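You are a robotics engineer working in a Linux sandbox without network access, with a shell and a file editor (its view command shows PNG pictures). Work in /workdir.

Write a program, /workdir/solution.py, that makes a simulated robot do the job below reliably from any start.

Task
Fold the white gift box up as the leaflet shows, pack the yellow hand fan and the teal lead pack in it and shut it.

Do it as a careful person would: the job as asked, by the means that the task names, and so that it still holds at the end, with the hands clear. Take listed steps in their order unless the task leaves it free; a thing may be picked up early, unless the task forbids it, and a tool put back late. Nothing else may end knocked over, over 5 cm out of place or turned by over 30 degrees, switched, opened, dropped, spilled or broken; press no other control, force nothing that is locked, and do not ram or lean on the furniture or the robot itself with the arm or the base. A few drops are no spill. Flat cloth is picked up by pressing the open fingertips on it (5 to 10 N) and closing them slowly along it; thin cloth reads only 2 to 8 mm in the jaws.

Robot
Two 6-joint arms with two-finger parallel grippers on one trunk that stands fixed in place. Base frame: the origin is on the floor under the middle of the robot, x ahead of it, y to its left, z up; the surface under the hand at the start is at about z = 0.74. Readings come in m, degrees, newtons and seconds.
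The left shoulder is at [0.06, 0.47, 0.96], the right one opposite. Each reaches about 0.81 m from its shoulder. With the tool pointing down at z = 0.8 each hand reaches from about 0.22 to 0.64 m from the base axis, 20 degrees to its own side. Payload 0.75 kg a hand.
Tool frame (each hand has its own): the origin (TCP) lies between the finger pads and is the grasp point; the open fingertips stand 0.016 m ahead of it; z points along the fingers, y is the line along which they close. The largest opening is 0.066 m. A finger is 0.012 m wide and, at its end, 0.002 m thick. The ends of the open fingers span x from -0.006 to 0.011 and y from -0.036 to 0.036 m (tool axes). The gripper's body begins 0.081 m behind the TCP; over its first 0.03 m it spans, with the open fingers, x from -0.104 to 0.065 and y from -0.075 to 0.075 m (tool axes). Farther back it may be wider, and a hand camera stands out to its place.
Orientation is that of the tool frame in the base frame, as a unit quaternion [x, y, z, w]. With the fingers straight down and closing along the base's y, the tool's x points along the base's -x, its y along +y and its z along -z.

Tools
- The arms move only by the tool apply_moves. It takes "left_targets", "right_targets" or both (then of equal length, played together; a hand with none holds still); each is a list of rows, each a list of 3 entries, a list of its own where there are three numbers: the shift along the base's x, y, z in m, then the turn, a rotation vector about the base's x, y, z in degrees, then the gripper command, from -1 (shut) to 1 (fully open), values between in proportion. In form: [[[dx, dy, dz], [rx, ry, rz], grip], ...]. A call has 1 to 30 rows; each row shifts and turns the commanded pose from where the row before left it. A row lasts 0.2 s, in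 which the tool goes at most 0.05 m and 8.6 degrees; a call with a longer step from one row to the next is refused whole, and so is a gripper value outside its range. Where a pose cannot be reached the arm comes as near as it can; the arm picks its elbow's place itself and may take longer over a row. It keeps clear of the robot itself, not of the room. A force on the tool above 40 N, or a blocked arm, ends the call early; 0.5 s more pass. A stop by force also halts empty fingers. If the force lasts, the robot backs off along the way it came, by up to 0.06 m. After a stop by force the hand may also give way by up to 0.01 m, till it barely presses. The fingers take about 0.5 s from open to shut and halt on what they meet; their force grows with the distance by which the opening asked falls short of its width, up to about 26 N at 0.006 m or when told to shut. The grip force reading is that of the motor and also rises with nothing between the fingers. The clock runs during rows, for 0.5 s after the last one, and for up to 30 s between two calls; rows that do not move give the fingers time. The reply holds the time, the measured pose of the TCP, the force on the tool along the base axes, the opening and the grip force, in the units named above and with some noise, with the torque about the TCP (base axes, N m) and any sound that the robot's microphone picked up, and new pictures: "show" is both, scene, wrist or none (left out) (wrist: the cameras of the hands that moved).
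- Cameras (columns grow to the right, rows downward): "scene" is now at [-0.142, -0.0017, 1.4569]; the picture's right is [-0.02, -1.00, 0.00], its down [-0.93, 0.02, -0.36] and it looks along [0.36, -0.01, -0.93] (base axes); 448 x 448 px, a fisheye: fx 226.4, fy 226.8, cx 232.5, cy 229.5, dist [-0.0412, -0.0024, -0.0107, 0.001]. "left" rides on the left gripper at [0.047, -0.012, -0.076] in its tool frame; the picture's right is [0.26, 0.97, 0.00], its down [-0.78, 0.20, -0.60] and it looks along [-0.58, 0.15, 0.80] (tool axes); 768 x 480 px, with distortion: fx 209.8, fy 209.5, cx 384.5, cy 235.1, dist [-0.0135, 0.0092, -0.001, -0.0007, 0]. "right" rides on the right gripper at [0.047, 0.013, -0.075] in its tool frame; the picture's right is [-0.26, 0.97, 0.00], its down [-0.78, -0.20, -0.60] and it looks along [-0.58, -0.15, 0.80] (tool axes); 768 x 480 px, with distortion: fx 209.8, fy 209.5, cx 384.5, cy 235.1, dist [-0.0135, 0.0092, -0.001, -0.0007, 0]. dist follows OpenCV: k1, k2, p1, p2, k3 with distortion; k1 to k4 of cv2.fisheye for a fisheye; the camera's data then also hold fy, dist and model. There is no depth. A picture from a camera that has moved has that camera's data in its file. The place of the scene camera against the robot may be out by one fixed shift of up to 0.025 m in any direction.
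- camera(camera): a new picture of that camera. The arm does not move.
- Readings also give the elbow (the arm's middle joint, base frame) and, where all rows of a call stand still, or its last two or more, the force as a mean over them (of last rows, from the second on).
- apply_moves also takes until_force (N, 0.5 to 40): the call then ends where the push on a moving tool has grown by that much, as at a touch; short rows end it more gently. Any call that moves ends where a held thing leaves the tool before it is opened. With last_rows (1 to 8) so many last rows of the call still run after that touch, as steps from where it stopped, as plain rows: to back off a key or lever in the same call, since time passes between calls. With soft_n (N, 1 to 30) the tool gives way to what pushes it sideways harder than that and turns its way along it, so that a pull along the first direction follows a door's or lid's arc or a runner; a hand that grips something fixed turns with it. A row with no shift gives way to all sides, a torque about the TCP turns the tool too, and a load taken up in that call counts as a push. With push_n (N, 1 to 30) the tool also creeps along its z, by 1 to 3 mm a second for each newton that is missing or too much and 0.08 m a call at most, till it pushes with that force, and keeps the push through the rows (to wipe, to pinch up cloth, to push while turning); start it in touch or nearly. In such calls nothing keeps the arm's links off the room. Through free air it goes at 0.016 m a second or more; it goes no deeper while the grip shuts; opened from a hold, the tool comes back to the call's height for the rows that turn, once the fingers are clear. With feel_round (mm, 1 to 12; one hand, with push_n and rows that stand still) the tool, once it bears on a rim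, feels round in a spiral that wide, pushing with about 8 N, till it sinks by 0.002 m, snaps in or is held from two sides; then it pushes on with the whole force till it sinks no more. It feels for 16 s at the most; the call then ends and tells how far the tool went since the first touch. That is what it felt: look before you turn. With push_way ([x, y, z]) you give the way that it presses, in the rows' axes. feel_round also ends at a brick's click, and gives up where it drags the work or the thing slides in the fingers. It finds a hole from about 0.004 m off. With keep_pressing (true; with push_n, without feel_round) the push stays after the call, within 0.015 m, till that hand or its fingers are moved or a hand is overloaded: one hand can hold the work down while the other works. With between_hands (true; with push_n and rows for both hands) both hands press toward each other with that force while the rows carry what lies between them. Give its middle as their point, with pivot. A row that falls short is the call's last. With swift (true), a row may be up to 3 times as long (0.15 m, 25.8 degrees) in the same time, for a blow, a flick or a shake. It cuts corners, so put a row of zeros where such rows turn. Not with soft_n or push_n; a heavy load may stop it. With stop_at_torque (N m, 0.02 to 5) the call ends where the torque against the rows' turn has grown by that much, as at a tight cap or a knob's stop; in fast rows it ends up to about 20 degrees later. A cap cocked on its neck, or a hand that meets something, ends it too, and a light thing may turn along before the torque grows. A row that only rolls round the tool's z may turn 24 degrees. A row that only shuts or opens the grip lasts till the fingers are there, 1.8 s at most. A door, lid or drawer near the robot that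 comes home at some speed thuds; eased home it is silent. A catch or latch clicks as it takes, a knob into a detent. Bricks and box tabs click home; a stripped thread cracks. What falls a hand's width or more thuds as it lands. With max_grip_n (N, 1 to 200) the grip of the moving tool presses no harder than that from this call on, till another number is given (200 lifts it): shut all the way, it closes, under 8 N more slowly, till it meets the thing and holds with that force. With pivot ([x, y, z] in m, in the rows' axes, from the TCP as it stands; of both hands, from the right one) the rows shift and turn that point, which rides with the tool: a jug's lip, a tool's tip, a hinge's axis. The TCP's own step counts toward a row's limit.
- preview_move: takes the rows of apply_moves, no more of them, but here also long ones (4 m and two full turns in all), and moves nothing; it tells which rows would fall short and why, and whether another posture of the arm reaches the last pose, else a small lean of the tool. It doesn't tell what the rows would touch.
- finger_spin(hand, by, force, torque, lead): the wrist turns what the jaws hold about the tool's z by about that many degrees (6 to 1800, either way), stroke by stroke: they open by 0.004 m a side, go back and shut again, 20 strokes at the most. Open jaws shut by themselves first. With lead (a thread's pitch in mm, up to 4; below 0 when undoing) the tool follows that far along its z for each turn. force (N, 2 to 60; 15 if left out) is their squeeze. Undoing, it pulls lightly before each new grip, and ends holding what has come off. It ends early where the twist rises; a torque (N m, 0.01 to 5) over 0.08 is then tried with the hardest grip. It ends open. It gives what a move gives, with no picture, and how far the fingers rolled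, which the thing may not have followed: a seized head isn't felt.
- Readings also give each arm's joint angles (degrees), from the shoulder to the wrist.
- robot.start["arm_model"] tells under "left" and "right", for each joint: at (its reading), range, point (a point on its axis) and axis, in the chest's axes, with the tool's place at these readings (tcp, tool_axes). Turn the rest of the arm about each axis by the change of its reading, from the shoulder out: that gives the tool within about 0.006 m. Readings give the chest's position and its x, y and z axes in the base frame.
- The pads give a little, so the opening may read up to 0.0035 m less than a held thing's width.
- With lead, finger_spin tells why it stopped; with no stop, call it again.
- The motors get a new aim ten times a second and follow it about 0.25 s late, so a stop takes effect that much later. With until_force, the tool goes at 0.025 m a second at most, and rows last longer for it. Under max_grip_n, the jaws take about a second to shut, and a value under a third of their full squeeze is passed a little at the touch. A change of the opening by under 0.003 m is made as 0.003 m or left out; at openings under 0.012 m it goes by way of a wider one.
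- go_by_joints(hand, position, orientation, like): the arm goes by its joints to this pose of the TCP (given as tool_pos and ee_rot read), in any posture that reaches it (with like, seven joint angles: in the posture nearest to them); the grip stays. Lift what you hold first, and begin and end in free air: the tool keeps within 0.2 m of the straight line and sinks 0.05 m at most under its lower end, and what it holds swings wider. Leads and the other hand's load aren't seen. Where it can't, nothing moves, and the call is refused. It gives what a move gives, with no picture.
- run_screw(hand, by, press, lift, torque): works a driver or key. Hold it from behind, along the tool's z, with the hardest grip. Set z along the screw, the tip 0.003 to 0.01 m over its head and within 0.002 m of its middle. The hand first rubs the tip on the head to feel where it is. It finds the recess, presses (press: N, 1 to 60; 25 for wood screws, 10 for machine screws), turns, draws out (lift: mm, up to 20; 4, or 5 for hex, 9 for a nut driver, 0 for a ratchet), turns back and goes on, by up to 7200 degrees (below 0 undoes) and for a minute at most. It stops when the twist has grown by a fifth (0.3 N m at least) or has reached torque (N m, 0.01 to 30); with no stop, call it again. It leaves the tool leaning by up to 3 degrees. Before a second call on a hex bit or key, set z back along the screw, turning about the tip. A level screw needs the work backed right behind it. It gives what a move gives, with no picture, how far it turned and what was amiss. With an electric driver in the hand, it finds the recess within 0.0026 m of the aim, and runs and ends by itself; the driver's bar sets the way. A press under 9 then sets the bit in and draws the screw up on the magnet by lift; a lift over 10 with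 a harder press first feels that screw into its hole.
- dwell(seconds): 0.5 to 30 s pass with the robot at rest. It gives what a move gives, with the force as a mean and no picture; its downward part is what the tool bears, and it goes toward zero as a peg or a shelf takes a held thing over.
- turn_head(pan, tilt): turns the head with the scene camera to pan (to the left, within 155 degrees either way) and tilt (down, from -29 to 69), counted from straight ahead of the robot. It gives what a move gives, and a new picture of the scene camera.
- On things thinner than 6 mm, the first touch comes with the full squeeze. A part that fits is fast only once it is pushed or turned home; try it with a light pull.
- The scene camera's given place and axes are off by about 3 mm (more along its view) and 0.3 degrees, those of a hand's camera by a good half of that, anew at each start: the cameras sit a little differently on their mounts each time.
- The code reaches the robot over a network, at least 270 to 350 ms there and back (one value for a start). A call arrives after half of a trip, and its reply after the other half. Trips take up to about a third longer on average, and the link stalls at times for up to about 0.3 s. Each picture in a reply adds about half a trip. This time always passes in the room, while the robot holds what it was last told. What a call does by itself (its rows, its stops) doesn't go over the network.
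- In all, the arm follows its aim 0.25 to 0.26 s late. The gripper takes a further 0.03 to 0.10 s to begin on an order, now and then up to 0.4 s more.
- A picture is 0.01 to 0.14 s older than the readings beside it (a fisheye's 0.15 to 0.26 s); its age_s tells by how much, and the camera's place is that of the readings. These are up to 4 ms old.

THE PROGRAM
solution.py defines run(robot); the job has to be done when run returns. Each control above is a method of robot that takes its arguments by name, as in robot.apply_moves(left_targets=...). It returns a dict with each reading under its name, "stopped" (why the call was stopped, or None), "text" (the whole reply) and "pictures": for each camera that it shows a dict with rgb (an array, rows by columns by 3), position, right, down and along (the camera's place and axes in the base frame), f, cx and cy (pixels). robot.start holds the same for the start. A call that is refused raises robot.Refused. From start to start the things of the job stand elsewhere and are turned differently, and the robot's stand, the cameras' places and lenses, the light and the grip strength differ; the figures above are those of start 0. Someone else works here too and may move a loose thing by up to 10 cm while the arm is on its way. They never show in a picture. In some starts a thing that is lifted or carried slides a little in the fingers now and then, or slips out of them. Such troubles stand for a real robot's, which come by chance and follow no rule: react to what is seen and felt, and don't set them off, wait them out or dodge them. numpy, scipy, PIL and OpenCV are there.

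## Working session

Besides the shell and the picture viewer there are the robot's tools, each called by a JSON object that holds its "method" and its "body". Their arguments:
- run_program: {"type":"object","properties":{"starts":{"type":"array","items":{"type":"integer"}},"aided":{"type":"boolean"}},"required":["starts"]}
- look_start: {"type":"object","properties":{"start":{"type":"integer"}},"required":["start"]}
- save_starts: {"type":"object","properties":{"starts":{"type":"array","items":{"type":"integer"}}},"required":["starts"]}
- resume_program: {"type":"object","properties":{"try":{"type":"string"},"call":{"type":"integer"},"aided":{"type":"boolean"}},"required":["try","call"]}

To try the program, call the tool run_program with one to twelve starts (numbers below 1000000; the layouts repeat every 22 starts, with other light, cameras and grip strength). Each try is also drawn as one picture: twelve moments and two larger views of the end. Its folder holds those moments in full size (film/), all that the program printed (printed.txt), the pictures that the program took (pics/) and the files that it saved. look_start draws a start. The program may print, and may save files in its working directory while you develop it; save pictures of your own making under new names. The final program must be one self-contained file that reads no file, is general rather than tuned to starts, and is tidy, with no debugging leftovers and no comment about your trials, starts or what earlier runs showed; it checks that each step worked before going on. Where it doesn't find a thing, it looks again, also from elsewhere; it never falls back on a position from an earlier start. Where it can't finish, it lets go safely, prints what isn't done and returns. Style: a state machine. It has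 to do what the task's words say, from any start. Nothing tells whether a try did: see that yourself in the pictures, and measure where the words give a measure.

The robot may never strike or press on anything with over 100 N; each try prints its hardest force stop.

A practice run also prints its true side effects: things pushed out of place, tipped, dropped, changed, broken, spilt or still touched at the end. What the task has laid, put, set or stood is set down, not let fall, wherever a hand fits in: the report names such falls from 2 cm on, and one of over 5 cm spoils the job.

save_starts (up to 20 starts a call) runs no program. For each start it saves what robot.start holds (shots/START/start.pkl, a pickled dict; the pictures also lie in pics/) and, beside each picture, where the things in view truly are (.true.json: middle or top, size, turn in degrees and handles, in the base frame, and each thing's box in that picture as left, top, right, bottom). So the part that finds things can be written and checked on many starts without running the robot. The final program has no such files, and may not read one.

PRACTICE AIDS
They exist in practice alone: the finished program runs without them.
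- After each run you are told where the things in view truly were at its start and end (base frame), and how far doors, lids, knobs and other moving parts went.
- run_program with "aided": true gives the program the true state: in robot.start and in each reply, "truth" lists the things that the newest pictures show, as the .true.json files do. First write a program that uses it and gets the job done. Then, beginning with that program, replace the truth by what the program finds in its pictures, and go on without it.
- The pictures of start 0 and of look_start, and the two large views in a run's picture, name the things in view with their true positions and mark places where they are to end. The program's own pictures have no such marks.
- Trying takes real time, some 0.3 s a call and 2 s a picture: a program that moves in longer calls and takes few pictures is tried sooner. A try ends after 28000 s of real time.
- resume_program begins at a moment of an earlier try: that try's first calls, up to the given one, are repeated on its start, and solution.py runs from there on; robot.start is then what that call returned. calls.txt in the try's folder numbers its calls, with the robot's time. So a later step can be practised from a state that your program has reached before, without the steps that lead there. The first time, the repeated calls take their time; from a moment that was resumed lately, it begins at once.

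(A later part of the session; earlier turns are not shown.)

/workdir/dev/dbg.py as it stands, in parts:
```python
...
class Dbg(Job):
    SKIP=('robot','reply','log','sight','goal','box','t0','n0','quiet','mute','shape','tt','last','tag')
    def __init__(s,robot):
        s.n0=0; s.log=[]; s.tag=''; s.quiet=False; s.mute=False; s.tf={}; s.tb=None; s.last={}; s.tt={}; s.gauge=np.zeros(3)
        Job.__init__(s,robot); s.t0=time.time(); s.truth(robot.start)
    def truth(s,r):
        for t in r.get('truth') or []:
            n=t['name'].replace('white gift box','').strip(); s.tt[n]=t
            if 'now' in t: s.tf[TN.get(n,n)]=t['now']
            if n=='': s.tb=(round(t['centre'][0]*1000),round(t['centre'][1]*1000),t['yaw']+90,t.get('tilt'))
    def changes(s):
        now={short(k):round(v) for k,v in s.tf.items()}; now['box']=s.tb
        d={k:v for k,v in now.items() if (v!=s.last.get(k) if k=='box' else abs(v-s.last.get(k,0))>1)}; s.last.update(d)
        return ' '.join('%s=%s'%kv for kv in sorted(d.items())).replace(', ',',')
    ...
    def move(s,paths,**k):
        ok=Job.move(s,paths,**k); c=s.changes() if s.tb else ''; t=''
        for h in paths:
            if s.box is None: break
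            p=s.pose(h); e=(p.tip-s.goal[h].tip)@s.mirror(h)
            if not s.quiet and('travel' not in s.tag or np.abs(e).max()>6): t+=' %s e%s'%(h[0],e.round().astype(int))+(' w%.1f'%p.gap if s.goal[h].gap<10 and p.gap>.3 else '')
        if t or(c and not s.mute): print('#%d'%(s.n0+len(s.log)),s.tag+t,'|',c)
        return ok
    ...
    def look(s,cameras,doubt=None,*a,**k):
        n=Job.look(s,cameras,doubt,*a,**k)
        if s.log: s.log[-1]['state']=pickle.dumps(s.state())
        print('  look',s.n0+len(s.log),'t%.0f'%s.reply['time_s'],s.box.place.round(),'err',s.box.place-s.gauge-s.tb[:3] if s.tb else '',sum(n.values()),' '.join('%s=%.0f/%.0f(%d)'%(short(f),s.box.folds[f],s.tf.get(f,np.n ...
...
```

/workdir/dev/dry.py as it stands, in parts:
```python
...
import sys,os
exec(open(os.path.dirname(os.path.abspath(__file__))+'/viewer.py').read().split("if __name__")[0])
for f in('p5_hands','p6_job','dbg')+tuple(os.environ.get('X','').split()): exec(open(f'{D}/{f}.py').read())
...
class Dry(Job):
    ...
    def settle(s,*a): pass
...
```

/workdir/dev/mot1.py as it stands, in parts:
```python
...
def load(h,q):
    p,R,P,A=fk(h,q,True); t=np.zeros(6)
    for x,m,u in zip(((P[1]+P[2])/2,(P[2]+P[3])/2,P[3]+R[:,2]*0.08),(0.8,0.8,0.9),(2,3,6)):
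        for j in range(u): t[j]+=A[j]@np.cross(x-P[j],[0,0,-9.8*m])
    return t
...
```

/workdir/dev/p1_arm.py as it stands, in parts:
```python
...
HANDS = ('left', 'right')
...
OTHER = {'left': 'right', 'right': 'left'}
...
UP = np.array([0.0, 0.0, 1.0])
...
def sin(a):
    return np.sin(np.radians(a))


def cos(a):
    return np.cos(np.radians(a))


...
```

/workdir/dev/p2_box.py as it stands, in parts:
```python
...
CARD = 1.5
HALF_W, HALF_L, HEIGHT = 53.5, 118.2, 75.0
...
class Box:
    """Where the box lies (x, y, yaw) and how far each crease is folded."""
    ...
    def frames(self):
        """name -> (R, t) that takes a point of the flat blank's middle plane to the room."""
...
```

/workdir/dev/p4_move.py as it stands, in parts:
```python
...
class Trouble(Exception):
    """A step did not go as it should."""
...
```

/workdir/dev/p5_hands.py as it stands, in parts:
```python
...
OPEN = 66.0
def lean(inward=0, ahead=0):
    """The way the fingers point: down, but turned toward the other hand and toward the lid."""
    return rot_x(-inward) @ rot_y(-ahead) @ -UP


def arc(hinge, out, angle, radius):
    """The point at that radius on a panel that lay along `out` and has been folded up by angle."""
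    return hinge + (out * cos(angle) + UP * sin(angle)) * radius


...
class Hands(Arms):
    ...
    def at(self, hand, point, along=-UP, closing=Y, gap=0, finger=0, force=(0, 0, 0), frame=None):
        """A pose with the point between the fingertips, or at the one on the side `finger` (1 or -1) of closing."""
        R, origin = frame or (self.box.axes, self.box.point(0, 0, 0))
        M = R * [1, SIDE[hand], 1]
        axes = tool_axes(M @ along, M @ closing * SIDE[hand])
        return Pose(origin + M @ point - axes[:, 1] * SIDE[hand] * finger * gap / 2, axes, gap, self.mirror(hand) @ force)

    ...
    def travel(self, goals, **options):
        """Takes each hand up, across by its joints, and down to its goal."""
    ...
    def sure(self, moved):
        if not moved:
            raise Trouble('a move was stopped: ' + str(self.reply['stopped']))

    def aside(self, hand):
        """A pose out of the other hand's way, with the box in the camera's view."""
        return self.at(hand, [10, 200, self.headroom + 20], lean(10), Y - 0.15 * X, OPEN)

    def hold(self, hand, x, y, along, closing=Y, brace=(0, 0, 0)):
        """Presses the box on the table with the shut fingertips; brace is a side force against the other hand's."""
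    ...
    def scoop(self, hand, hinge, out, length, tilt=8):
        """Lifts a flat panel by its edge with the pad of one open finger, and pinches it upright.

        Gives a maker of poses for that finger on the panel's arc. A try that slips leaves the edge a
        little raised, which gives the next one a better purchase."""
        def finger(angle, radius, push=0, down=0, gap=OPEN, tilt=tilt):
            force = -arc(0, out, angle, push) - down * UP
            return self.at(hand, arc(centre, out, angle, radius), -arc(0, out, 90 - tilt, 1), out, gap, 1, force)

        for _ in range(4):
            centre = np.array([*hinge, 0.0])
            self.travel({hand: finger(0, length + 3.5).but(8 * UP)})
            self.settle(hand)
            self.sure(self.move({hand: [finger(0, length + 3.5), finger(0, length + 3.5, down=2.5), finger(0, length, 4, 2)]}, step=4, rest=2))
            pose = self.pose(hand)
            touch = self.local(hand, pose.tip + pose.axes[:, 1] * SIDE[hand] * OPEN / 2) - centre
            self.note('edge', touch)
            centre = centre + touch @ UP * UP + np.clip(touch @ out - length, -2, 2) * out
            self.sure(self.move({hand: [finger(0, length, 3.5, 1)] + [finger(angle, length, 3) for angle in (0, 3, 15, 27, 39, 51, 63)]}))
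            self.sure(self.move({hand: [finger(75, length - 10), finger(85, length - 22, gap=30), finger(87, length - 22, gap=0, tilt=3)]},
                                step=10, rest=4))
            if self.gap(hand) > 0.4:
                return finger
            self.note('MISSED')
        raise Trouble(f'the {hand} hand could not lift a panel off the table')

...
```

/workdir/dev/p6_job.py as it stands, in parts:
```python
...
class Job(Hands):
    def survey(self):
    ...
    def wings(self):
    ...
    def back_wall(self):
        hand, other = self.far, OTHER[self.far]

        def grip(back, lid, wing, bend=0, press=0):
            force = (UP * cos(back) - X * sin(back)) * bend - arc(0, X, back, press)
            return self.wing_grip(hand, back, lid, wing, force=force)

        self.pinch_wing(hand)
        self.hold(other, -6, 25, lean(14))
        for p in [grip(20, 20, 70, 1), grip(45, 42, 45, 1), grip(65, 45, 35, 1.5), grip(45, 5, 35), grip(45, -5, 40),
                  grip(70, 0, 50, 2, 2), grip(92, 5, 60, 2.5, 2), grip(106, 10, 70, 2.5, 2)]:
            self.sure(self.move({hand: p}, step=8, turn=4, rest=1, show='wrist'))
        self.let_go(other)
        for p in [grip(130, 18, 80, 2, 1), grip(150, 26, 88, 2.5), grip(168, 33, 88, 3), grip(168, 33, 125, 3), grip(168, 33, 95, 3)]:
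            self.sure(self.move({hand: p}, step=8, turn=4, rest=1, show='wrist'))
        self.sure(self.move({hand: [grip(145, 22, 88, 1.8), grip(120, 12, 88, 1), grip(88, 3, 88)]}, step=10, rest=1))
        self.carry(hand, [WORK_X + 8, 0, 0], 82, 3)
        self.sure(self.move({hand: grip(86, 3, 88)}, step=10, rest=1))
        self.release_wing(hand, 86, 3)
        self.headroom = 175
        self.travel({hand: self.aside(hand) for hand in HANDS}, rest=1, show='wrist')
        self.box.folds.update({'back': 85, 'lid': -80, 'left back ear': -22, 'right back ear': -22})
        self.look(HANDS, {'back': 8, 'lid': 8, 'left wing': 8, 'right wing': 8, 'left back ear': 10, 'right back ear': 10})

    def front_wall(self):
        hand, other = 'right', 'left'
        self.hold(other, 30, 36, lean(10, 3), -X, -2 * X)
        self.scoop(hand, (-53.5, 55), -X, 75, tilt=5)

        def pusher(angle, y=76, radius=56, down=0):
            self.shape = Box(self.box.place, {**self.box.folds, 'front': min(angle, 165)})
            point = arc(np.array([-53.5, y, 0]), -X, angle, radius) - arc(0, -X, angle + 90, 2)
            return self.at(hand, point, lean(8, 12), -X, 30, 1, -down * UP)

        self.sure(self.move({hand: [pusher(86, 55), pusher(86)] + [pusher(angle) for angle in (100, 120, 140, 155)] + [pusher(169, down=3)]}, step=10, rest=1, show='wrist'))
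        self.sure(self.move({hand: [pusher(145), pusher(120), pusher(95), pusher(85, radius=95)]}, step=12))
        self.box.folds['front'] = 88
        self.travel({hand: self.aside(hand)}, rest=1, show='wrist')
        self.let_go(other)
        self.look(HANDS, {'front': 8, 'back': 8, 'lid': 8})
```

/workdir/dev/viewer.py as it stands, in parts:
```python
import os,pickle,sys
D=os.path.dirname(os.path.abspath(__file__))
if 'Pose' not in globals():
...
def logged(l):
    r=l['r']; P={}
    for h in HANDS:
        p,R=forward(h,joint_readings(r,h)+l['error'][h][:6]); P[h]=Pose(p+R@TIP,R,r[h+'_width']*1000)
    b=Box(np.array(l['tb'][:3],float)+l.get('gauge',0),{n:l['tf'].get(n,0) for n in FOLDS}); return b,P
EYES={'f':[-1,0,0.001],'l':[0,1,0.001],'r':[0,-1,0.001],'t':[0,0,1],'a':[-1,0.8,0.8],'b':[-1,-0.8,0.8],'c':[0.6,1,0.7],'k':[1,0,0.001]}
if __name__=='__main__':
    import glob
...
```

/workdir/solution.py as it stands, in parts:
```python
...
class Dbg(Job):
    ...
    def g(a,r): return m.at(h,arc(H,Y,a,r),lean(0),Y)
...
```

{"method": "run_program", "body": {"starts": [2,14], "aided": true}}

```text
start 2: the program ran to its end; ended at 222 s after 55 calls; force stops 0; side effects: gift box is still touched; picture: runs/024_start2/film.png
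truly, at the start (base frame, m): white gift box middle [0.312, 0.018, 0.741], turned -86.0 degrees; yellow hand fan middle [0.448, 0.446, 0.774], turned -15.0 degrees; white gift box inside top [0.316, 0.018, 0.742], turned -86.0 degrees; teal lead pack middle [0.44, -0.285, 0.751], turned -155.0 degrees; white gift box left back ear middle [0.393, 0.163, 0.741], turned to 0.0 degrees (shut 90.0, open 0.0); white gift box left lid wing middle [0.484, 0.167, 0.741], turned to 0.0 degrees (shut 90.0, open 0.0); white gift box left inner wall middle [0.298, 0.253, 0.741], turned to 0.0 degrees (shut 90.0, open 0.0); white gift box right outer wall middle [0.322, -0.138, 0.741], turned to -0.0 degrees (shut 90.0, open 0.0); white gift box right back ear middle [0.41, -0.116, 0.741], turned to 0.0 degrees (shut 90.0, open 0.0); white gift box left wall top middle [0.3, 0.214, 0.741], turned to 0.0 degrees (shut 90.0, open 0.0); white gift box back wall middle [0.403, 0.024, 0.741], turned to -0.0 degrees (shut 90.0, open 0.0); white gift box right wall top middle [0.324, -0.177, 0.741], turned to 0.0 degrees (shut 90.0, open 0.0); white gift box left outer wall middle [0.303, 0.174, 0.741], turned to -0.0 degrees (shut 90.0, open 0.0); white gift box right front ear middle [0.232, -0.127, 0.741], turned to -0.0 degrees (shut 90.0, open 0.0); white gift box front wall middle [0.222, 0.013, 0.741], turned to -0.0 degrees (shut 90.0, open 0.0); white gift box right inner wall middle [0.327, -0.216, 0.741], turned to 0.0 degrees (shut 90.0, open 0.0)
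truly, at the end (base frame, m): white gift box middle [0.311, 0.016, 0.741], turned -88.0 degrees; yellow hand fan middle [0.448, 0.446, 0.774], turned -15.0 degrees; white gift box inside top [0.315, 0.016, 0.742], turned -88.0 degrees; teal lead pack middle [0.44, -0.285, 0.751], turned -155.0 degrees; white gift box left lid wing middle [0.487, 0.146, 0.766], turned to 63.0 degrees (shut 90.0, open 0.0); white gift box back wall middle [0.402, 0.019, 0.741], turned to 0.0 degrees (shut 90.0, open 0.0); white gift box left back ear middle [0.395, 0.159, 0.741], turned to 0.1 degrees (shut 90.0, open 0.0); white gift box front wall middle [0.221, 0.012, 0.741], turned to 0.0 degrees (shut 90.0, open 0.0); white gift box right back ear middle [0.407, -0.12, 0.741], turned to 0.1 degrees (shut 90.0, open 0.0); white gift box right outer wall middle [0.318, -0.14, 0.741], turned to 0.0 degrees (shut 90.0, open 0.0); white gift box lid middle [0.492, 0.023, 0.741], turned to -0.0 degrees (shut 90.0, open 0.0); white gift box right front ear middle [0.228, -0.128, 0.741], turned to 0.1 degrees (shut 90.0, open 0.0); white gift box tuck flap middle [0.579, 0.027, 0.741], turned to 0.0 degrees (shut 90.0, open 0.0); white gift box left outer wall middle [0.305, 0.171, 0.741], turned to 0.1 degrees (shut 90.0, open 0.0); white gift box right lid wing middle [0.498, -0.115, 0.741], turned to 0.0 degrees (shut 90.0, open 0.0); white gift box left front ear middle [0.216, 0.151, 0.741], turned to 0.0 degrees (shut 90.0, open 0.0)
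truly, parts that move: white gift box left back ear turns from 90 (shut) to 0 (open) degrees: 0 at the start, 0 to 0.1 on the way, 0.1 at the end; white gift box left lid wing turns from 90 (shut) to 0 (open) degrees: 0 at the start, -0.1 to 125.8 on the way, 63 at the end; white gift box left inner wall turns from 90 (shut) to 0 (open) degrees: 0 at the start, 0 to 0 on the way, -0 at the end; white gift box right outer wall turns from 90 (shut) to 0 (open) degrees: -0 at the start, -0 to 0.2 on the way, 0 at the end; white gift box right back ear turns from 90 (shut) to 0 (open) degrees: 0 at the start, 0 to 0.2 on the way, 0.1 at the end; white gift box left wall top turns from 90 (shut) to 0 (open) degrees: 0 at the start, 0 to 0 on the way, -0 at the end; white gift box back wall turns from 90 (shut) to 0 (open) degrees: -0 at the start, -0 to 0.1 on the way, 0 at the end; white gift box right wall top turns from 90 (shut) to 0 (open) degrees: 0 at the start, -0.1 to 0 on the way, -0 at the end
box [316.3  16.    3.2] gauge [ 4.3 -2.  -0.8]
  . edge [-2.6 62.4  0.1]
  . MISSED
  . edge [-3.6 61.2 -0.1]
scoop 44.7
max 87 wait 0 rest 45.8
max 87 wait 0 rest 46.5
max 88 wait 0 rest 47.2
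max 88 wait 28 rest 50.1
max 68 wait 0 rest 50.1
max 126 wait 0 rest 50.3
max 126 wait 0 rest 69.0
after wait 69.0
min 43 rest 54.1
min 23 rest 46.0
min 28 rest 46.0
min 7 rest 29.1
max 87 wait 0 rest 44.0
max 124 wait 0 rest 63.0
real 267 (311, 16, 2.0, 0) lw=63

start 14: the program ran to its end; ended at 189 s after 70 calls; force stops 1, the hardest at 40 N; side effects: gift box front is still touched; picture: runs/024_start14/film.png
truly, at the start (base frame, m): white gift box middle [0.254, 0.022, 0.741], turned -85.0 degrees; yellow hand fan middle [0.25, 0.371, 0.774], turned 147.0 degrees; white gift box inside top [0.258, 0.022, 0.742], turned -85.0 degrees; teal lead pack middle [0.374, -0.389, 0.751], turned -11.0 degrees; white gift box left lid wing middle [0.422, 0.175, 0.741], turned to 0.0 degrees (shut 90.0, open 0.0); white gift box left back ear middle [0.331, 0.169, 0.741], turned to 0.0 degrees (shut 90.0, open 0.0); white gift box right back ear middle [0.355, -0.11, 0.741], turned to 0.0 degrees (shut 90.0, open 0.0); white gift box right lid wing middle [0.446, -0.1, 0.741], turned to 0.0 degrees (shut 90.0, open 0.0); white gift box right wall top middle [0.271, -0.173, 0.741], turned to 0.0 degrees (shut 90.0, open 0.0); white gift box right inner wall middle [0.275, -0.213, 0.741], turned to 0.0 degrees (shut 90.0, open 0.0); white gift box right outer wall middle [0.268, -0.134, 0.741], turned to -0.0 degrees (shut 90.0, open 0.0); white gift box lid middle [0.434, 0.037, 0.741], turned to -0.0 degrees (shut 90.0, open 0.0); white gift box left outer wall middle [0.24, 0.177, 0.741], turned to -0.0 degrees (shut 90.0, open 0.0); white gift box left inner wall middle [0.233, 0.256, 0.741], turned to 0.0 degrees (shut 90.0, open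 0.0); white gift box back wall middle [0.345, 0.03, 0.741], turned to -0.0 degrees (shut 90.0, open 0.0); white gift box tuck flap middle [0.521, 0.045, 0.741], turned to -0.0 degrees (shut 90.0, open 0.0)
truly, at the end (base frame, m): white gift box middle [0.395, -0.002, 0.741], turned -88.0 degrees; yellow hand fan middle [0.25, 0.371, 0.774], turned 147.0 degrees; white gift box inside top [0.399, -0.002, 0.742], turned -88.0 degrees; teal lead pack middle [0.374, -0.389, 0.751], turned -11.0 degrees; white gift box back wall middle [0.454, 0.0, 0.778], turned to 81.9 degrees (shut 90.0, open 0.0); white gift box front wall middle [0.37, -0.003, 0.766], turned to 138.1 degrees (shut 90.0, open 0.0); white gift box right front ear middle [0.373, -0.143, 0.765], turned to -1.3 degrees (shut 90.0, open 0.0); white gift box right outer wall middle [0.401, -0.158, 0.741], turned to 0.1 degrees (shut 90.0, open 0.0); white gift box right back ear middle [0.471, -0.136, 0.775], turned to -31.8 degrees (shut 90.0, open 0.0); white gift box left back ear middle [0.461, 0.137, 0.775], turned to -29.0 degrees (shut 90.0, open 0.0); white gift box left front ear middle [0.364, 0.137, 0.765], turned to -1.2 degrees (shut 90.0, open 0.0); white gift box lid middle [0.512, 0.002, 0.816], turned to -81.6 degrees (shut 90.0, open 0.0); white gift box left outer wall middle [0.39, 0.154, 0.741], turned to 0.0 degrees (shut 90.0, open 0.0); white gift box right wall top middle [0.402, -0.198, 0.741], turned to -0.1 degrees (shut 90.0, open 0.0); white gift box right lid wing middle [0.516, -0.113, 0.843], turned to 80.5 degrees (shut 90.0, open 0.0); white gift box left lid wing middle [0.508, 0.113, 0.844], turned to 88.1 degrees (shut 90.0, open 0.0)
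truly, parts that move: white gift box left lid wing turns from 90 (shut) to 0 (open) degrees: 0 at the start, 0 to 172 on the way, 88.1 at the end; white gift box left back ear turns from 90 (shut) to 0 (open) degrees: 0 at the start, -69.5 to 0.1 on the way, -29 at the end; white gift box right back ear turns from 90 (shut) to 0 (open) degrees: 0 at the start, -69.5 to 0.1 on the way, -31.8 at the end; white gift box right lid wing turns from 90 (shut) to 0 (open) degrees: 0 at the start, 0 to 172 on the way, 80.5 at the end; white gift box right wall top turns from 90 (shut) to 0 (open) degrees: 0 at the start, -0.2 to 0 on the way, -0.1 at the end; white gift box right inner wall turns from 90 (shut) to 0 (open) degrees: 0 at the start, 0 to 0 on the way, -0 at the end; white gift box right outer wall turns from 90 (shut) to 0 (open) degrees: -0 at the start, -0.3 to 0.2 on the way, 0.1 at the end; white gift box lid turns from 90 (shut) to 0 (open) degrees: -0 at the start, -135.5 to -0 on the way, -81.6 at the end
box [255.5  21.8   5.1] gauge [ 1.5 -0.2  0.1]
  . edge [-1.1 64.4 -0.9]
  . MISSED
  . edge [-13.1  47.   -0.7]
  look 27 t72 [289.   2.  -0.] err [-1.8  0.9 -0.4] 161 
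  . edge [-0.5 66.2 -1.7]
  . MISSED
  . edge [-12.9  48.2  -1.4]

#41 pinch_wing<back_wall | rw=87
#44 back_wall | back=22 lid=-3 rw=69
#45 back_wall | back=48 rw=44
#46 back_wall | back=67 lid=-18 rw=35
#47 back_wall | back=41 box=(288,2,0.0,0) lid=-30
#48 back_wall | box=(288,2,-1.0,0) lid=-40 rw=40
#49 back_wall | back=71 lid=-66 rw=50
#50 back_wall | back=93 lid=-85 rw=60
#51 back_wall | back=108 lid=-95 rw=70
#52 let_go<back_wall | box=(287,2,-1.0,0)
#54 back_wall | back=126 box=(286,2,-1.0,0) lid=-105 rw=79
#55 back_wall | back=146 lbe=-7 lid=-117 rbe=-7 rw=87
#56 back_wall | back=153 lbe=-22 lid=-124 rbe=-22
#57 back_wall | back=162 box=(286,2,-2.0,0) lbe=-59 lid=-135 rbe=-59 rw=124
#58 back_wall | box=(284,2,-3.0,0) lbe=-70 rbe=-70 rw=93
#59 back_wall | back=82 box=(279,-3,0.0,1) lbe=-32 lid=-84 rbe=-36 rw=87
#60 carry<back_wall | back=80 box=(395,-3,0.0,1) lid=-82
#61 back_wall | box=(393,-3,0.0,2)
#62 release_wi<back_wall | box=(393,-3,0.0,0) lbe=-29 rw=82
  look 63 t166 [393.  -2.  -0.] err [-1.3  1.  -0.3] 247 back=81/80(23) lid=-83/-82(2) lw=92/88(20) rw=86/82(6) lbe=-29/-29(24) rbe=-36/-36(20)
#65 hold<front_wall l e[-2  0 -2] | back=83
#66 travel<scoop | box=(392,-2,0.0,0)
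#67 scoop<front_wall r e[ 1  3 -1] | 
  . edge [-73.8   3.   -1.5]
#68 scoop<front_wall r e[ 2  4 -4] | box=(396,-3,2.0,0) front=62 rbe=-32
#69 scoop<front_wall r e[2 0 1] w1.1 | box=(395,-2,2.0,0) front=86
  !! 70 stopped in row 15 (right hand): the force on the tool passed its limit at 40 N (the readings are from after the stop); the commanded pose is now the measured one []
#70 front_wall r e[0 0 0] | front=138 rw=80
<run_path>.Trouble: a move was stopped: stopped in row 15 (right hand): the force on the tool passed its limit at 40 N (the readings are from after the stop); the commanded pose is now the measured on ['body:932', 'front_wall:838', 'sure:680']
real 248 (395, -2, 2.0, 0) back=82 front=138 lbe=-29 lw=88 lid=-82 rbe=-32 rw=80
```

```bash
cd /workdir; python3 - <<'E'
import pickle
for r in('024_start14','024_start2'):
  L=pickle.load(open(f'runs/{r}/log.pkl','rb'))
  for l in L:
    if 'scoop' in l['tag'] and 'travel' not in l['tag']: print(l['n'],l['tag'],l['r']['left_width'],l['r']['right_width'],l['r']['left_grip_force'],l['r']['right_grip_force'],{k:v for k,v in l['tf'].items() if 'wing' in k})
E
```

```text
12 scoop<crease_win 0.0659 0.0 0.4 19.6 {'left wing': -0.0, 'right wing': 0.0}
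13 scoop<crease_win 0.0659 0.0 0.1 19.7 {'left wing': 64.5, 'right wing': 0.0}
14 scoop<crease_win 0.0 0.0 19.6 19.0 {'left wing': 103.5, 'right wing': 0.1}
16 scoop<crease_win 0.0658 0.0 0.0 19.4 {'left wing': 44.1, 'right wing': 0.1}
17 scoop<crease_win 0.0658 0.0 0.4 19.9 {'left wing': 67.3, 'right wing': 0.1}
18 scoop<crease_win 0.001 0.0 24.6 19.7 {'left wing': 86.9, 'right wing': 0.1}
31 scoop<crease_win 0.0 0.0661 19.5 0.2 {'left wing': 88.4, 'right wing': 0.1}
32 scoop<crease_win 0.0 0.0659 19.6 0.1 {'left wing': 88.4, 'right wing': 63.6}
33 scoop<crease_win 0.0 0.0 19.4 18.2 {'left wing': 88.4, 'right wing': 102.2}
35 scoop<crease_win 0.0 0.0659 19.3 0.0 {'left wing': 88.3, 'right wing': 54.3}
36 scoop<crease_win 0.0 0.0659 20.2 0.0 {'left wing': 88.3, 'right wing': 70.1}
37 scoop<crease_win 0.0 0.001 19.5 25.3 {'left wing': 88.3, 'right wing': 88.6}
67 scoop<front_wall 0.0 0.0661 18.6 0.1 {'left wing': 88.3, 'right wing': 81.5}
68 scoop<front_wall 0.0 0.0659 19.0 0.3 {'left wing': 88.1, 'right wing': 81.5}
69 scoop<front_wall 0.0 0.0011 18.7 25.3 {'left wing': 88.1, 'right wing': 81.5}
12 scoop<law 0.066 0.0 0.3 25.9 {'left wing': -0.1, 'right wing': 0.0}
13 scoop<law 0.066 0.0 0.0 26.1 {'left wing': 1.9, 'right wing': 0.0}
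14 scoop<law 0.0 0.0 24.4 25.9 {'left wing': 1.9, 'right wing': 0.0}
16 scoop<law 0.066 0.0 0.1 25.5 {'left wing': 1.8, 'right wing': 0.0}
17 scoop<law 0.066 0.0 0.1 25.5 {'left wing': 64.0, 'right wing': 0.0}
18 scoop<law 0.001 0.0 32.7 25.9 {'left wing': 85.4, 'right wing': 0.0}
```

```bash
cd /workdir/dev; python3 - <<'E'
s=open('p5_hands.py').read()
a=s.index("            self.sure(self.move({hand: [finger(0, length, 3.5, 1)]");b=s.index("            if self.gap(hand) > 0.4")
s=s[:a]+'''            self.sure(self.move({hand: [finger(0, length, 3.5, 1)] + [finger(angle, length, 3) for angle in (0, 3, 15, 27, 39, 51, 63)]}))
            self.sure(self.move({hand: [finger(72, length - 4), finger(80, length - 24), finger(82, length - 26)]}, step=8, rest=1))
            self.sure(self.move({hand: finger(87, length - 24, gap=0, tilt=3)}, step=10, rest=3))
'''+s[b:]
open('p5_hands.py','w').write(s)
s=open('p6_job.py').read()
s=s.replace("30, 36, lean(10, 3), -X, -2 * X)","40, 36, lean(10, 2), -X, -2 * X)").replace("pusher(169, down=3)","pusher(166, down=7)")
s=s.replace("grip(168, 33, 88, 3), grip(168, 33, 125, 3), grip(168, 33, 95, 3)","grip(166, 32, 88, 6)")
s=s.replace("self.box.folds['front'] = 88","self.box.folds.update({'front': 84, 'left front ear': -25, 'right front ear': -25})")
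s=s.replace("self.look(HANDS, {'front': 8, 'back': 8, 'lid': 8})","self.look(HANDS, {'front': 8, 'back': 8, 'lid': 8, **{f'{h} {w} ear': 10 for h in HANDS for w in ('front', 'back')}})")
s=s.rstrip()+'''

    def ears(self, wall):
        """Pinches both ears of a wall from above and twists them in."""
        s = 1 if wall == 'back' else -1
        slant = self.box.folds[wall]

        def grip(hand, ear, slant=88, gap=0, out=0):
            self.shape = Box(self.box.place, {**self.box.folds, wall: slant, f'{hand} {wall} ear': ear})
            along = -s * X * cos(12) - Y * sin(12)
            point = np.array([s * (HALF_W + 47), 149, 0]) + s * X * out
            return self.at(hand, point, along, -UP, gap, frame=self.shape.frames()[f'{hand} {wall} ear'])

        start = {hand: self.box.folds[f'{hand} {wall} ear'] for hand in HANDS}
        self.travel({hand: grip(hand, start[hand], slant, 36, 45) for hand in HANDS})
        self.settle(*HANDS)
        self.sure(self.move({hand: [grip(hand, start[hand], slant, 36), grip(hand, start[hand], slant)] for hand in HANDS}, step=12, rest=3))
        if min(map(self.gap, HANDS)) < 0.4:
            raise Trouble(f'an ear of the {wall} wall is not in the jaws')
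        self.sure(self.move({hand: [grip(hand, ear) for ear in np.linspace(start[hand], 115, 9)[1:]] for hand in HANDS}, rest=1, show='wrist'))
        for hand in HANDS:
            self.sure(self.move({hand: [grip(hand, ear) for ear in (130, 146)]}, rest=1, show='wrist'))
            self.sure(self.move({hand: [grip(hand, ear) for ear in (130, 110, 90, 78)]}))
        self.sure(self.move({hand: [grip(hand, 78, gap=22), grip(hand, 78, gap=22, out=45)] for hand in HANDS}, step=15, rest=1))
        self.travel({hand: self.aside(hand) for hand in HANDS}, rest=1, show='wrist')
        self.box.folds.update({f'{hand} {wall} ear': 74 for hand in HANDS})
        self.look(HANDS, {'front': 8, 'back': 8, 'lid': 8, **{f'{h} {w} ear': 10 for h in HANDS for w in ('front', 'back')}})

    def side(self, hand):
        """Raises a side wall by its inner half, and rolls that half over the ears into the box."""
        other = OTHER[hand]

        def grip(outer, inner, gap=0, radius=50, tool=None, finger=0, off=0, down=0):
            top = (outer + inner) / 2
            self.shape = Box(self.box.place, {**self.box.folds, hand + ' outer': outer, hand + ' top': top - outer, hand + ' inner': inner - top})
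            point = arc(arc(arc(np.array([0, HALF_L, CARD / 2]), Y, outer, 75.1), Y, top, 4.7), Y, inner, radius) - arc(0, Y, inner + 90, off)
            tool = inner if tool is None else tool
            return self.at(hand, point, X * sin(8) - arc(0, Y, tool, 1), -arc(0, Y, tool + 90, 1), gap, finger, -down * UP)

        self.side_grip = grip
        self.hold(other, 0, 45, lean(10), -X, -1.5 * Y)
        self.scoop(hand, (0, 198), Y, 73.5, tilt=5)
        for outer, inner in ((20, 90), (50, 95), (88, 105)):
            self.sure(self.move({hand: grip(outer, inner)}, step=10, turn=4, rest=1, show='wrist'))
        self.sure(self.move({hand: [grip(65, 96), grip(42, 86)]}, step=10, turn=4, rest=1))
        self.sure(self.move({hand: [grip(42, 86, 30), grip(42, 86, 30, 95), grip(42, 86, OPEN, 95, 45, -1, 40), grip(42, 86, OPEN, 48, 45, -1, 30)]},
                            step=15, rest=2, show='wrist'))
        for outer, inner, tool, gap in ((62, 122, 48, 66), (78, 160, 55, 66), (85, 185, 62, 64), (88, 205, 72, 58), (89, 228, 84, 44),
                                        (90, 250, 89, 25), (90, 263, 90, 13), (90, 270, 90, 7)):
            self.sure(self.move({hand: grip(outer, inner, gap, 48 if inner < 200 else 44, tool, -1, 1)}, step=8, turn=4, rest=1, show='wrist'))

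'''
open('p6_job.py','w').write(s)
s=open('dbg.py').read()
s=s.replace("'last','tag')","'last','tag','side_grip')")
open('dbg.py','w').write(s)
E
cat > b1.py <<'E'
def body(m):
    m.quiet=m.mute=True; m.survey()
    m.wings(); m.back_wall(); print(m.changes()); m.mute=False;  m.front_wall(); m.quiet=False; m.ears('back'); m.ears('front')
E
cd ..; python3 dev/dry.py 4 "_wings,_back_wall,front_wall,ears('back'),ears('front'),side('left')" a 60 61 64 69 70 73 80 82 87 91
```

```text
4 (338, -105, 30)
  48 travel<hold {lf-1/back: 0.0, lf-1/lid: 0.0}
  49 hold<front_wall {ld405/left wing: 4.9}
  50 travel<scoop {ld405/left wing: 4.9}
  51 scoop<front_wall {ld405/left wing: 4.9}
  52 scoop<front_wall {ld405/left wing: 4.9}
  53 scoop<front_wall {Lcam/Rf+1: 18.6, ld405/left wing: 4.9}
  54 scoop<front_wall {ld405/left wing: 4.9}
  55 front_wall {Lcam/Rcam: 19.0, ld405/left wing: 4.9}
  56 front_wall {ld405/left wing: 4.9}
  57 travel<front_wall {ld405/left wing: 4.9}
  58 let_go<front_wall {lf-1/back: 0.0, lf-1/lid: 0.0}
  61 ears {lrail/left wing: 0.0, rrail/right wing: 0.0}
  63 ears {Lcam/Rrail: 19.7}
  71 ears {Lrail/Rrail: 18.2}
  72 ears {Lrail/Rrail: 20.1, Ld405/Rrail: 5.1, Ld405/Rd405: 18.3, Ld405/Rbody: 14.1}
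  73 ears {Lrail/Rrail: 20.1}
  74 ears {Lrail/Rd405: 20.4}
time 255
```

View /workdir/v.png

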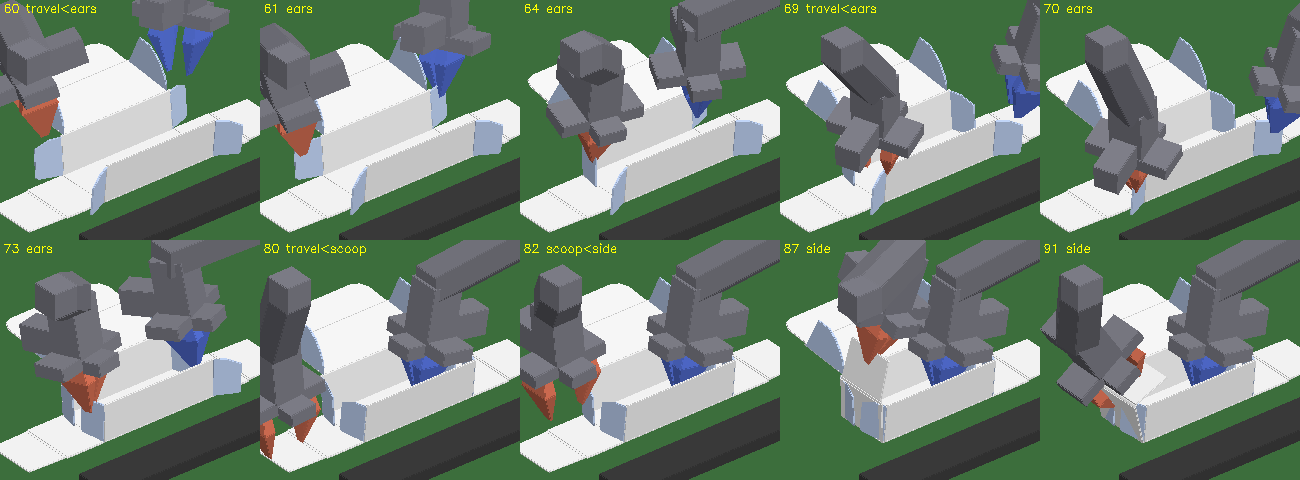

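```bash
cd /workdir/dev; sed -i 's/np.linspace(start\[hand\], 115, 9)/np.linspace(start[hand], 78, 8)/; s/for ear in (130, 146)/for ear in (95, 112, 130, 146)/; s/HALF_W + 47), 149/HALF_W + 49), 149/' p6_job.py; cd ..; python3 dev/dry.py 4 "_wings,_back_wall,_front_wall,ears('back'),ears('front')"; ./mk p1_arm.py p2_box.py p3_see.py p4_move.py p5_hands.py p6_job.py dbg.py b1.py
```

```text
4 (338, -105, 30)
  61 ears {lrail/left wing: 0.1, rrail/right wing: 0.1}
  72 ears {Ld405/Rrail: 20.4}
  74 ears {Lrail/Rd405: 20.4}
time 213
```

{"method": "run_program", "body": {"starts": [2,14], "aided": true}}

```text
start 2: the program ran to its end; ended at 237 s after 86 calls; force stops 0; side effects: gift box right front ear is still touched; gift box left front ear is still touched; picture: runs/025_start2/film.png
truly, at the start (base frame, m): white gift box middle [0.312, 0.018, 0.741], turned -86.0 degrees; yellow hand fan middle [0.448, 0.446, 0.774], turned -15.0 degrees; white gift box inside top [0.316, 0.018, 0.742], turned -86.0 degrees; teal lead pack middle [0.44, -0.285, 0.751], turned -155.0 degrees; white gift box left back ear middle [0.393, 0.163, 0.741], turned to 0.0 degrees (shut 90.0, open 0.0); white gift box left lid wing middle [0.484, 0.167, 0.741], turned to 0.0 degrees (shut 90.0, open 0.0); white gift box left inner wall middle [0.298, 0.253, 0.741], turned to 0.0 degrees (shut 90.0, open 0.0); white gift box right outer wall middle [0.322, -0.138, 0.741], turned to -0.0 degrees (shut 90.0, open 0.0); white gift box right back ear middle [0.41, -0.116, 0.741], turned to 0.0 degrees (shut 90.0, open 0.0); white gift box left wall top middle [0.3, 0.214, 0.741], turned to 0.0 degrees (shut 90.0, open 0.0); white gift box back wall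 middle [0.403, 0.024, 0.741], turned to -0.0 degrees (shut 90.0, open 0.0); white gift box right wall top middle [0.324, -0.177, 0.741], turned to 0.0 degrees (shut 90.0, open 0.0); white gift box left outer wall middle [0.303, 0.174, 0.741], turned to -0.0 degrees (shut 90.0, open 0.0); white gift box right front ear middle [0.232, -0.127, 0.741], turned to -0.0 degrees (shut 90.0, open 0.0); white gift box front wall middle [0.222, 0.013, 0.741], turned to -0.0 degrees (shut 90.0, open 0.0); white gift box right inner wall middle [0.327, -0.216, 0.741], turned to 0.0 degrees (shut 90.0, open 0.0)
truly, at the end (base frame, m): white gift box middle [0.38, -0.003, 0.741], turned -87.0 degrees; yellow hand fan middle [0.448, 0.446, 0.774], turned -15.0 degrees; white gift box inside top [0.384, -0.003, 0.742], turned -87.0 degrees; teal lead pack middle [0.44, -0.285, 0.751], turned -155.0 degrees; white gift box left front ear middle [0.305, 0.131, 0.776], turned to -25.4 degrees (shut 90.0, open 0.0); white gift box right front ear middle [0.317, -0.143, 0.775], turned to -29.3 degrees (shut 90.0, open 0.0); white gift box left outer wall middle [0.372, 0.153, 0.742], turned to 0.0 degrees (shut 90.0, open 0.0); white gift box right outer wall middle [0.387, -0.159, 0.741], turned to 0.3 degrees (shut 90.0, open 0.0); white gift box left wall top middle [0.37, 0.193, 0.742], turned to 0.4 degrees (shut 90.0, open 0.0); white gift box right wall top middle [0.389, -0.198, 0.741], turned to -0.0 degrees (shut 90.0, open 0.0); white gift box left inner wall middle [0.368, 0.232, 0.743], turned to 0.4 degrees (shut 90.0, open 0.0); white gift box right inner wall middle [0.391, -0.237, 0.741], turned to -0.1 degrees (shut 90.0, open 0.0); white gift box left back ear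 middle [0.419, 0.121, 0.784], turned to 76.4 degrees (shut 90.0, open 0.0); white gift box right back ear middle [0.431, -0.122, 0.783], turned to 76.2 degrees (shut 90.0, open 0.0); white gift box front wall middle [0.321, -0.006, 0.778], turned to 82.2 degrees (shut 90.0, open 0.0); white gift box back wall middle [0.447, 0.0, 0.776], turned to 67.8 degrees (shut 90.0, open 0.0)
truly, parts that move: white gift box left back ear turns from 90 (shut) to 0 (open) degrees: 0 at the start, -24.3 to 145.9 on the way, 76.4 at the end; white gift box left lid wing turns from 90 (shut) to 0 (open) degrees: 0 at the start, 0 to 172 on the way, 88 at the end; white gift box left inner wall turns from 90 (shut) to 0 (open) degrees: 0 at the start, -0.1 to 0.5 on the way, 0.4 at the end; white gift box right outer wall turns from 90 (shut) to 0 (open) degrees: -0 at the start, -0 to 0.3 on the way, 0.3 at the end; white gift box right back ear turns from 90 (shut) to 0 (open) degrees: 0 at the start, -24.3 to 145.2 on the way, 76.2 at the end; white gift box left wall top turns from 90 (shut) to 0 (open) degrees: 0 at the start, -0.1 to 0.6 on the way, 0.4 at the end; white gift box back wall turns from 90 (shut) to 0 (open) degrees: -0 at the start, -0 to 153.7 on the way, 67.8 at the end; white gift box right wall top turns from 90 (shut) to 0 (open) degrees: 0 at the start, -0.2 to 0 on the way, -0 at the end
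box [316.2  15.6   3.2] gauge [ 4.2 -2.4 -0.8]
  . edge [-1.2 63.5 -0.6]
  . MISSED
  . edge [-2.7 62.  -0.7]
  look 29 t74 [294.   2.   0.] err [-0.3 -0.1  0.3] 140 
  . edge [-1.8 64.4 -1.6]
  look 60 t152 [378.  -6.   1.] err [-0.5 -1.   0.7] 285 back=68/69(3) lid=-76/-77(11) lw=87/88(22) rw=83/82(32) lbe=-9/-10(38) rbe=-11/-12(43)

#62 hold<front_wall | rbe=-11
#64 scoop<front_wall | box=(375,-3,2.0,0) lid=-76
  . edge [-74.8   2.2  -0.4]
#65 scoop<front_wall | back=67 box=(377,-3,3.0,0) front=62
#66 scoop<front_wall | front=77
#67 scoop<front_wall | box=(377,-3,3.0,1) front=85
#68 front_wall | box=(376,-3,3.0,0) front=157 lfe=-45 rfe=-45
#69 front_wall | front=82 lfe=-33 rfe=-33
  look 73 t191 [379.  -7.   3.] err [-1.3 -1.2  0.7] 307 front=79/82(0) back=67/68(2) lid=-75/-76(9) lfe=-33/-33(13) lbe=-9/-11(37) rfe=-33/-33(15) rbe=-9/-10(37)
#75 ears l e[3 1 2] w0.8 r e[3 0 5] w1.0 | box=(376,-3,3.0,1) lbe=-9 rbe=-9
#76 ears l e[ 1 -1  4] w0.8 r e[ 0 -2  8] w0.8 | back=88 box=(377,-3,3.0,0) lbe=78 rbe=77
#77 ears l e[ 1 -1  3] w0.8 | lbe=146
#78 ears l e[ 1 -1  3] w0.8 | box=(378,-3,3.0,0) lbe=79
#79 ears r e[ 0 -2  8] w0.8 | rbe=145
#80 ears r e[ 1 -3  8] w0.8 | box=(379,-2,3.0,0) rbe=78
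#81 ears l e[ 0  2 -2] r e[-2  1  0] | back=70 lbe=76 rbe=76
  look 82 t222 [382.  -6.   3.] err [-1.5 -1.4  0.5] 265 front=78/82(0) back=68/70(24) lid=-74/-75(7) lfe=-32/-33(16) lbe=77/76(10) rfe=-33/-33(14) rbe=79/76(19)
#85 ears l e[ 0  1 -2] w1.0 r e[-1  1 -2] w1.0 | box=(380,-2,3.0,0) front=80
  !! 86 None ['left hand out of reach, approached as far as the arm can: row 2 (row 2: joint 6 at its end (1 is at the shoulder); short by 0.007 m and 4.0 degrees)', 'right hand out of reach, approached as far as the arm can: row 2 (row 2: joint 6 at its end (1 is at the shoulder); short by 0.008 m and 6.0 degrees)']
#86 ears l e[0 0 0] w0.8 r e[0 0 0] w1.0 | back=68 box=(380,-3,3.0,0) front=82 lfe=-25 rfe=-29
<run_path>.Trouble: a move was stopped: None ['body:961', 'ears:862', 'sure:680']
real 356 (380, -3, 3.0, 0) back=68 front=82 lbe=76 lfe=-25 lw=88 lid=-75 rbe=76 rfe=-29 rw=81

start 14: the program ran to its end; ended at 252 s after 91 calls; force stops 0; side effects: gift box right front ear is still touched; gift box left front ear is still touched; picture: runs/025_start14/film.png
truly, at the start (base frame, m): white gift box middle [0.254, 0.022, 0.741], turned -85.0 degrees; yellow hand fan middle [0.25, 0.371, 0.774], turned 147.0 degrees; white gift box inside top [0.258, 0.022, 0.742], turned -85.0 degrees; teal lead pack middle [0.374, -0.389, 0.751], turned -11.0 degrees; white gift box left lid wing middle [0.422, 0.175, 0.741], turned to 0.0 degrees (shut 90.0, open 0.0); white gift box left back ear middle [0.331, 0.169, 0.741], turned to 0.0 degrees (shut 90.0, open 0.0); white gift box right back ear middle [0.355, -0.11, 0.741], turned to 0.0 degrees (shut 90.0, open 0.0); white gift box right lid wing middle [0.446, -0.1, 0.741], turned to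 0.0 degrees (shut 90.0, open 0.0); white gift box right wall top middle [0.271, -0.173, 0.741], turned to 0.0 degrees (shut 90.0, open 0.0); white gift box right inner wall middle [0.275, -0.213, 0.741], turned to 0.0 degrees (shut 90.0, open 0.0); white gift box right outer wall middle [0.268, -0.134, 0.741], turned to -0.0 degrees (shut 90.0, open 0.0); white gift box lid middle [0.434, 0.037, 0.741], turned to -0.0 degrees (shut 90.0, open 0.0); white gift box left outer wall middle [0.24, 0.177, 0.741], turned to -0.0 degrees (shut 90.0, open 0.0); white gift box left inner wall middle [0.233, 0.256, 0.741], turned to 0.0 degrees (shut 90.0, open 0.0); white gift box back wall middle [0.345, 0.03, 0.741], turned to -0.0 degrees (shut 90.0, open 0.0); white gift box tuck flap middle [0.521, 0.045, 0.741], turned to -0.0 degrees (shut 90.0, open 0.0)
truly, at the end (base frame, m): white gift box middle [0.385, -0.006, 0.742], turned -87.0 degrees; yellow hand fan middle [0.25, 0.371, 0.774], turned 147.0 degrees; white gift box inside top [0.389, -0.006, 0.743], turned -87.0 degrees; teal lead pack middle [0.374, -0.389, 0.751], turned -11.0 degrees; white gift box right front ear middle [0.321, -0.146, 0.775], turned to -29.4 degrees (shut 90.0, open 0.0); white gift box left front ear middle [0.309, 0.127, 0.776], turned to -27.9 degrees (shut 90.0, open 0.0); white gift box left outer wall middle [0.378, 0.15, 0.743], turned to 0.0 degrees (shut 90.0, open 0.0); white gift box right outer wall middle [0.392, -0.162, 0.741], turned to 0.4 degrees (shut 90.0, open 0.0); white gift box left wall top middle [0.376, 0.19, 0.743], turned to 0.4 degrees (shut 90.0, open 0.0); white gift box right wall top middle [0.394, -0.202, 0.741], turned to -0.1 degrees (shut 90.0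, open 0.0); white gift box left inner wall middle [0.374, 0.229, 0.744], turned to 0.4 degrees (shut 90.0, open 0.0); white gift box right inner wall middle [0.396, -0.241, 0.741], turned to -0.1 degrees (shut 90.0, open 0.0); white gift box right back ear middle [0.437, -0.125, 0.783], turned to 77.6 degrees (shut 90.0, open 0.0); white gift box left back ear middle [0.426, 0.117, 0.784], turned to 77.8 degrees (shut 90.0, open 0.0); white gift box front wall middle [0.326, -0.009, 0.779], turned to 81.5 degrees (shut 90.0, open 0.0); white gift box back wall middle [0.454, -0.003, 0.776], turned to 66.4 degrees (shut 90.0, open 0.0)
truly, parts that move: white gift box left lid wing turns from 90 (shut) to 0 (open) degrees: 0 at the start, -0.1 to 172 on the way, 88.1 at the end; white gift box left back ear turns from 90 (shut) to 0 (open) degrees: 0 at the start, -21.9 to 147.1 on the way, 77.8 at the end; white gift box right back ear turns from 90 (shut) to 0 (open) degrees: 0 at the start, -21.8 to 147.7 on the way, 77.6 at the end; white gift box right lid wing turns from 90 (shut) to 0 (open) degrees: 0 at the start, -0.2 to 172 on the way, 80.8 at the end; white gift box right wall top turns from 90 (shut) to 0 (open) degrees: 0 at the start, -0.2 to 0 on the way, -0.1 at the end; white gift box right inner wall turns from 90 (shut) to 0 (open) degrees: 0 at the start, -0.1 to 0 on the way, -0.1 at the end; white gift box right outer wall turns from 90 (shut) to 0 (open) degrees: -0 at the start, -0.2 to 0.4 on the way, 0.4 at the end; white gift box lid turns from 90 (shut) to 0 (open) degrees: -0 at the start, -125.5 to -0 on the way, -66.6 at the end
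box [254.8  21.5   5.1] gauge [ 0.8 -0.5  0.1]
  . edge [-1.5 64.  -0.4]
  . MISSED
  . edge [-11.5  48.4  -0.1]
  look 29 t75 [288.   1.  -0.] err [-1.6  0.5  0.5] 159 
  . edge [-3.5 64.  -1.5]
  look 60 t154 [379.  -4.   0.] err [-0.5  0.1  0.2] 233 back=67/67(2) lid=-72/-70(3) lw=86/88(24) rw=81/82(13) lbe=-6/-7(38) rbe=-9/-10(40)

#63 travel<scoop | box=(378,-4,0.0,0)
#64 scoop<front_wall | back=66 box=(381,-5,2.0,0) rbe=-9
  . edge [-72.2   3.5  -1.3]
#65 scoop<front_wall | box=(382,-5,2.0,0) front=7
  . MISSED
  . edge [-68.6   4.1  -1.4]
#70 scoop<front_wall | box=(382,-5,3.0,0) front=65
#71 scoop<front_wall | front=78
#72 scoop<front_wall | front=85
#73 front_wall | front=155 lfe=-38 rfe=-38
#74 front_wall | front=82 lfe=-32 rfe=-32
#75 travel<front_wall | box=(381,-5,3.0,0)
  look 78 t206 [381.  -5.   3.] err [-0.5  0.4 -0.4] 285 front=81/82(0) back=65/66(0) lid=-69/-70(9) lfe=-32/-32(11) lbe=-5/-7(37) rfe=-32/-32(19) rbe=-7/-9(36)
#80 ears l e[3 0 7] w1.0 r e[4 0 8] w1.0 | box=(381,-5,3.0,1) lid=-67 rbe=-7
#81 ears l e[ 2 -1  9] w1.0 r e[ 4 -3 10] w1.0 | back=86 box=(382,-5,3.0,0) lbe=79 rbe=80
#82 ears l e[3 0 8] w1.1 | box=(383,-5,3.0,0) lbe=147
#83 ears l e[ 1 -1  9] w1.0 | lbe=79
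#84 ears r e[ 5 -2  9] w1.1 | rbe=148
#85 ears r e[ 5 -3 10] w1.0 | box=(384,-5,3.0,0) rbe=80
#86 ears l e[1 0 1] r e[ 1 -1  1] | back=69 rbe=78
  look 87 t238 [384.  -4.   3.] err [-1.1  1.2  0.2] 256 front=78/82(0) back=68/69(25) lid=-67/-67(4) lfe=-32/-32(14) lbe=76/78(8) rfe=-32/-32(14) rbe=79/78(20)
#90 ears l e[ 0  0 -1] w1.0 r e[2 0 0] w1.0 | box=(384,-5,3.0,1) front=79
  !! 91 None ['right hand out of reach, approached as far as the arm can: row 1 (row 1: joint 6 at its end (1 is at the shoulder); short by 0.004 m and 3.0 degrees)']
#91 ears l e[0 0 0] w1.0 r e[0 0 0] w1.0 | back=66 box=(385,-6,3.0,0) front=82 lfe=-28 rfe=-30
<run_path>.Trouble: a move was stopped: None ['body:961', 'ears:862', 'sure:680']
real 375 (385, -6, 3.0, 0) back=66 front=82 lbe=78 lfe=-28 lw=88 lid=-67 rbe=78 rfe=-30 rw=81
```

```bash
cd /workdir/dev; python3 - <<'E'
s=open('p6_job.py').read()
s=s.replace("start = {hand: self.box.folds[f'{hand} {wall} ear'] for hand in HANDS}","start = {hand: max(self.box.folds[f'{hand} {wall} ear'], -18) for hand in HANDS}").replace("slant, 36","slant, 44")
open('p6_job.py','w').write(s)
import pickle
L=pickle.load(open('../runs/025_start14/log.pkl','rb'))
exec(open('viewer.py').read().split("if __name__")[0].replace("os.path.dirname(os.path.abspath(__file__))","'/workdir/dev'"))
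for l in L[11:22]:
    b,P=logged(l); print(l['n'],l['tag'],(P['left'].tip-l['goal']['left']['tip']).round(),l['r']['left_width'],l['tf']['left wing'])
E
cat > b2.py <<'E'
def body(m):
    m.quiet=True; m.ears('front'); m.quiet=False; h='left'; m.side(h); g=m.side_grip
    m.move({h:g(90,270,3,44,90,-1,1)},rest=3,show='wrist')
    m.move({h:g(90,270,3,50,90,-1,1,down=8)},step=3,rest=2,show='wrist')
    m.move({h:g(90,270,3,54,90,-1,1,down=16)},step=3,rest=2,show='wrist')
    m.move({h:[g(90,270,3,50,90,-1,1),g(90,270,50,50,90,0,1),g(90,270,50,-30,90,0,1)]},step=10,rest=8,show='wrist')
E
python3 state.py 025_start2 82; cd ..; ./mk p1_arm.py p2_box.py p3_see.py p4_move.py p5_hands.py p6_job.py st.py dbg.py b2.py
```

```text
12 scoop<crease_win [-1. -2. -0.] 0.0659 -0.1
13 scoop<crease_win [-1. -1.  2.] 0.0659 63.5
14 scoop<crease_win [  0. -19.  29.] 0.0645 101.4
15 scoop<crease_win [  1. -15.  25.] 0.0 100.1
16 travel<scoop [-0.  1. -0.] 0.0659 54.3
17 scoop<crease_win [-10. -18.   0.] 0.0659 41.0
18 scoop<crease_win [-5. -6. -3.] 0.0659 67.5
19 scoop<crease_win [ 0.  0. -1.] 0.0659 81.2
20 scoop<crease_win [ 2. -1.  2.] 0.001 86.7
21 crease_win<wings [0. 0. 1.] 0.0371 172.0
22 crease_win<wings [ 1. -1.  1.] 0.0501 90.5
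travel<ears 222.4
```

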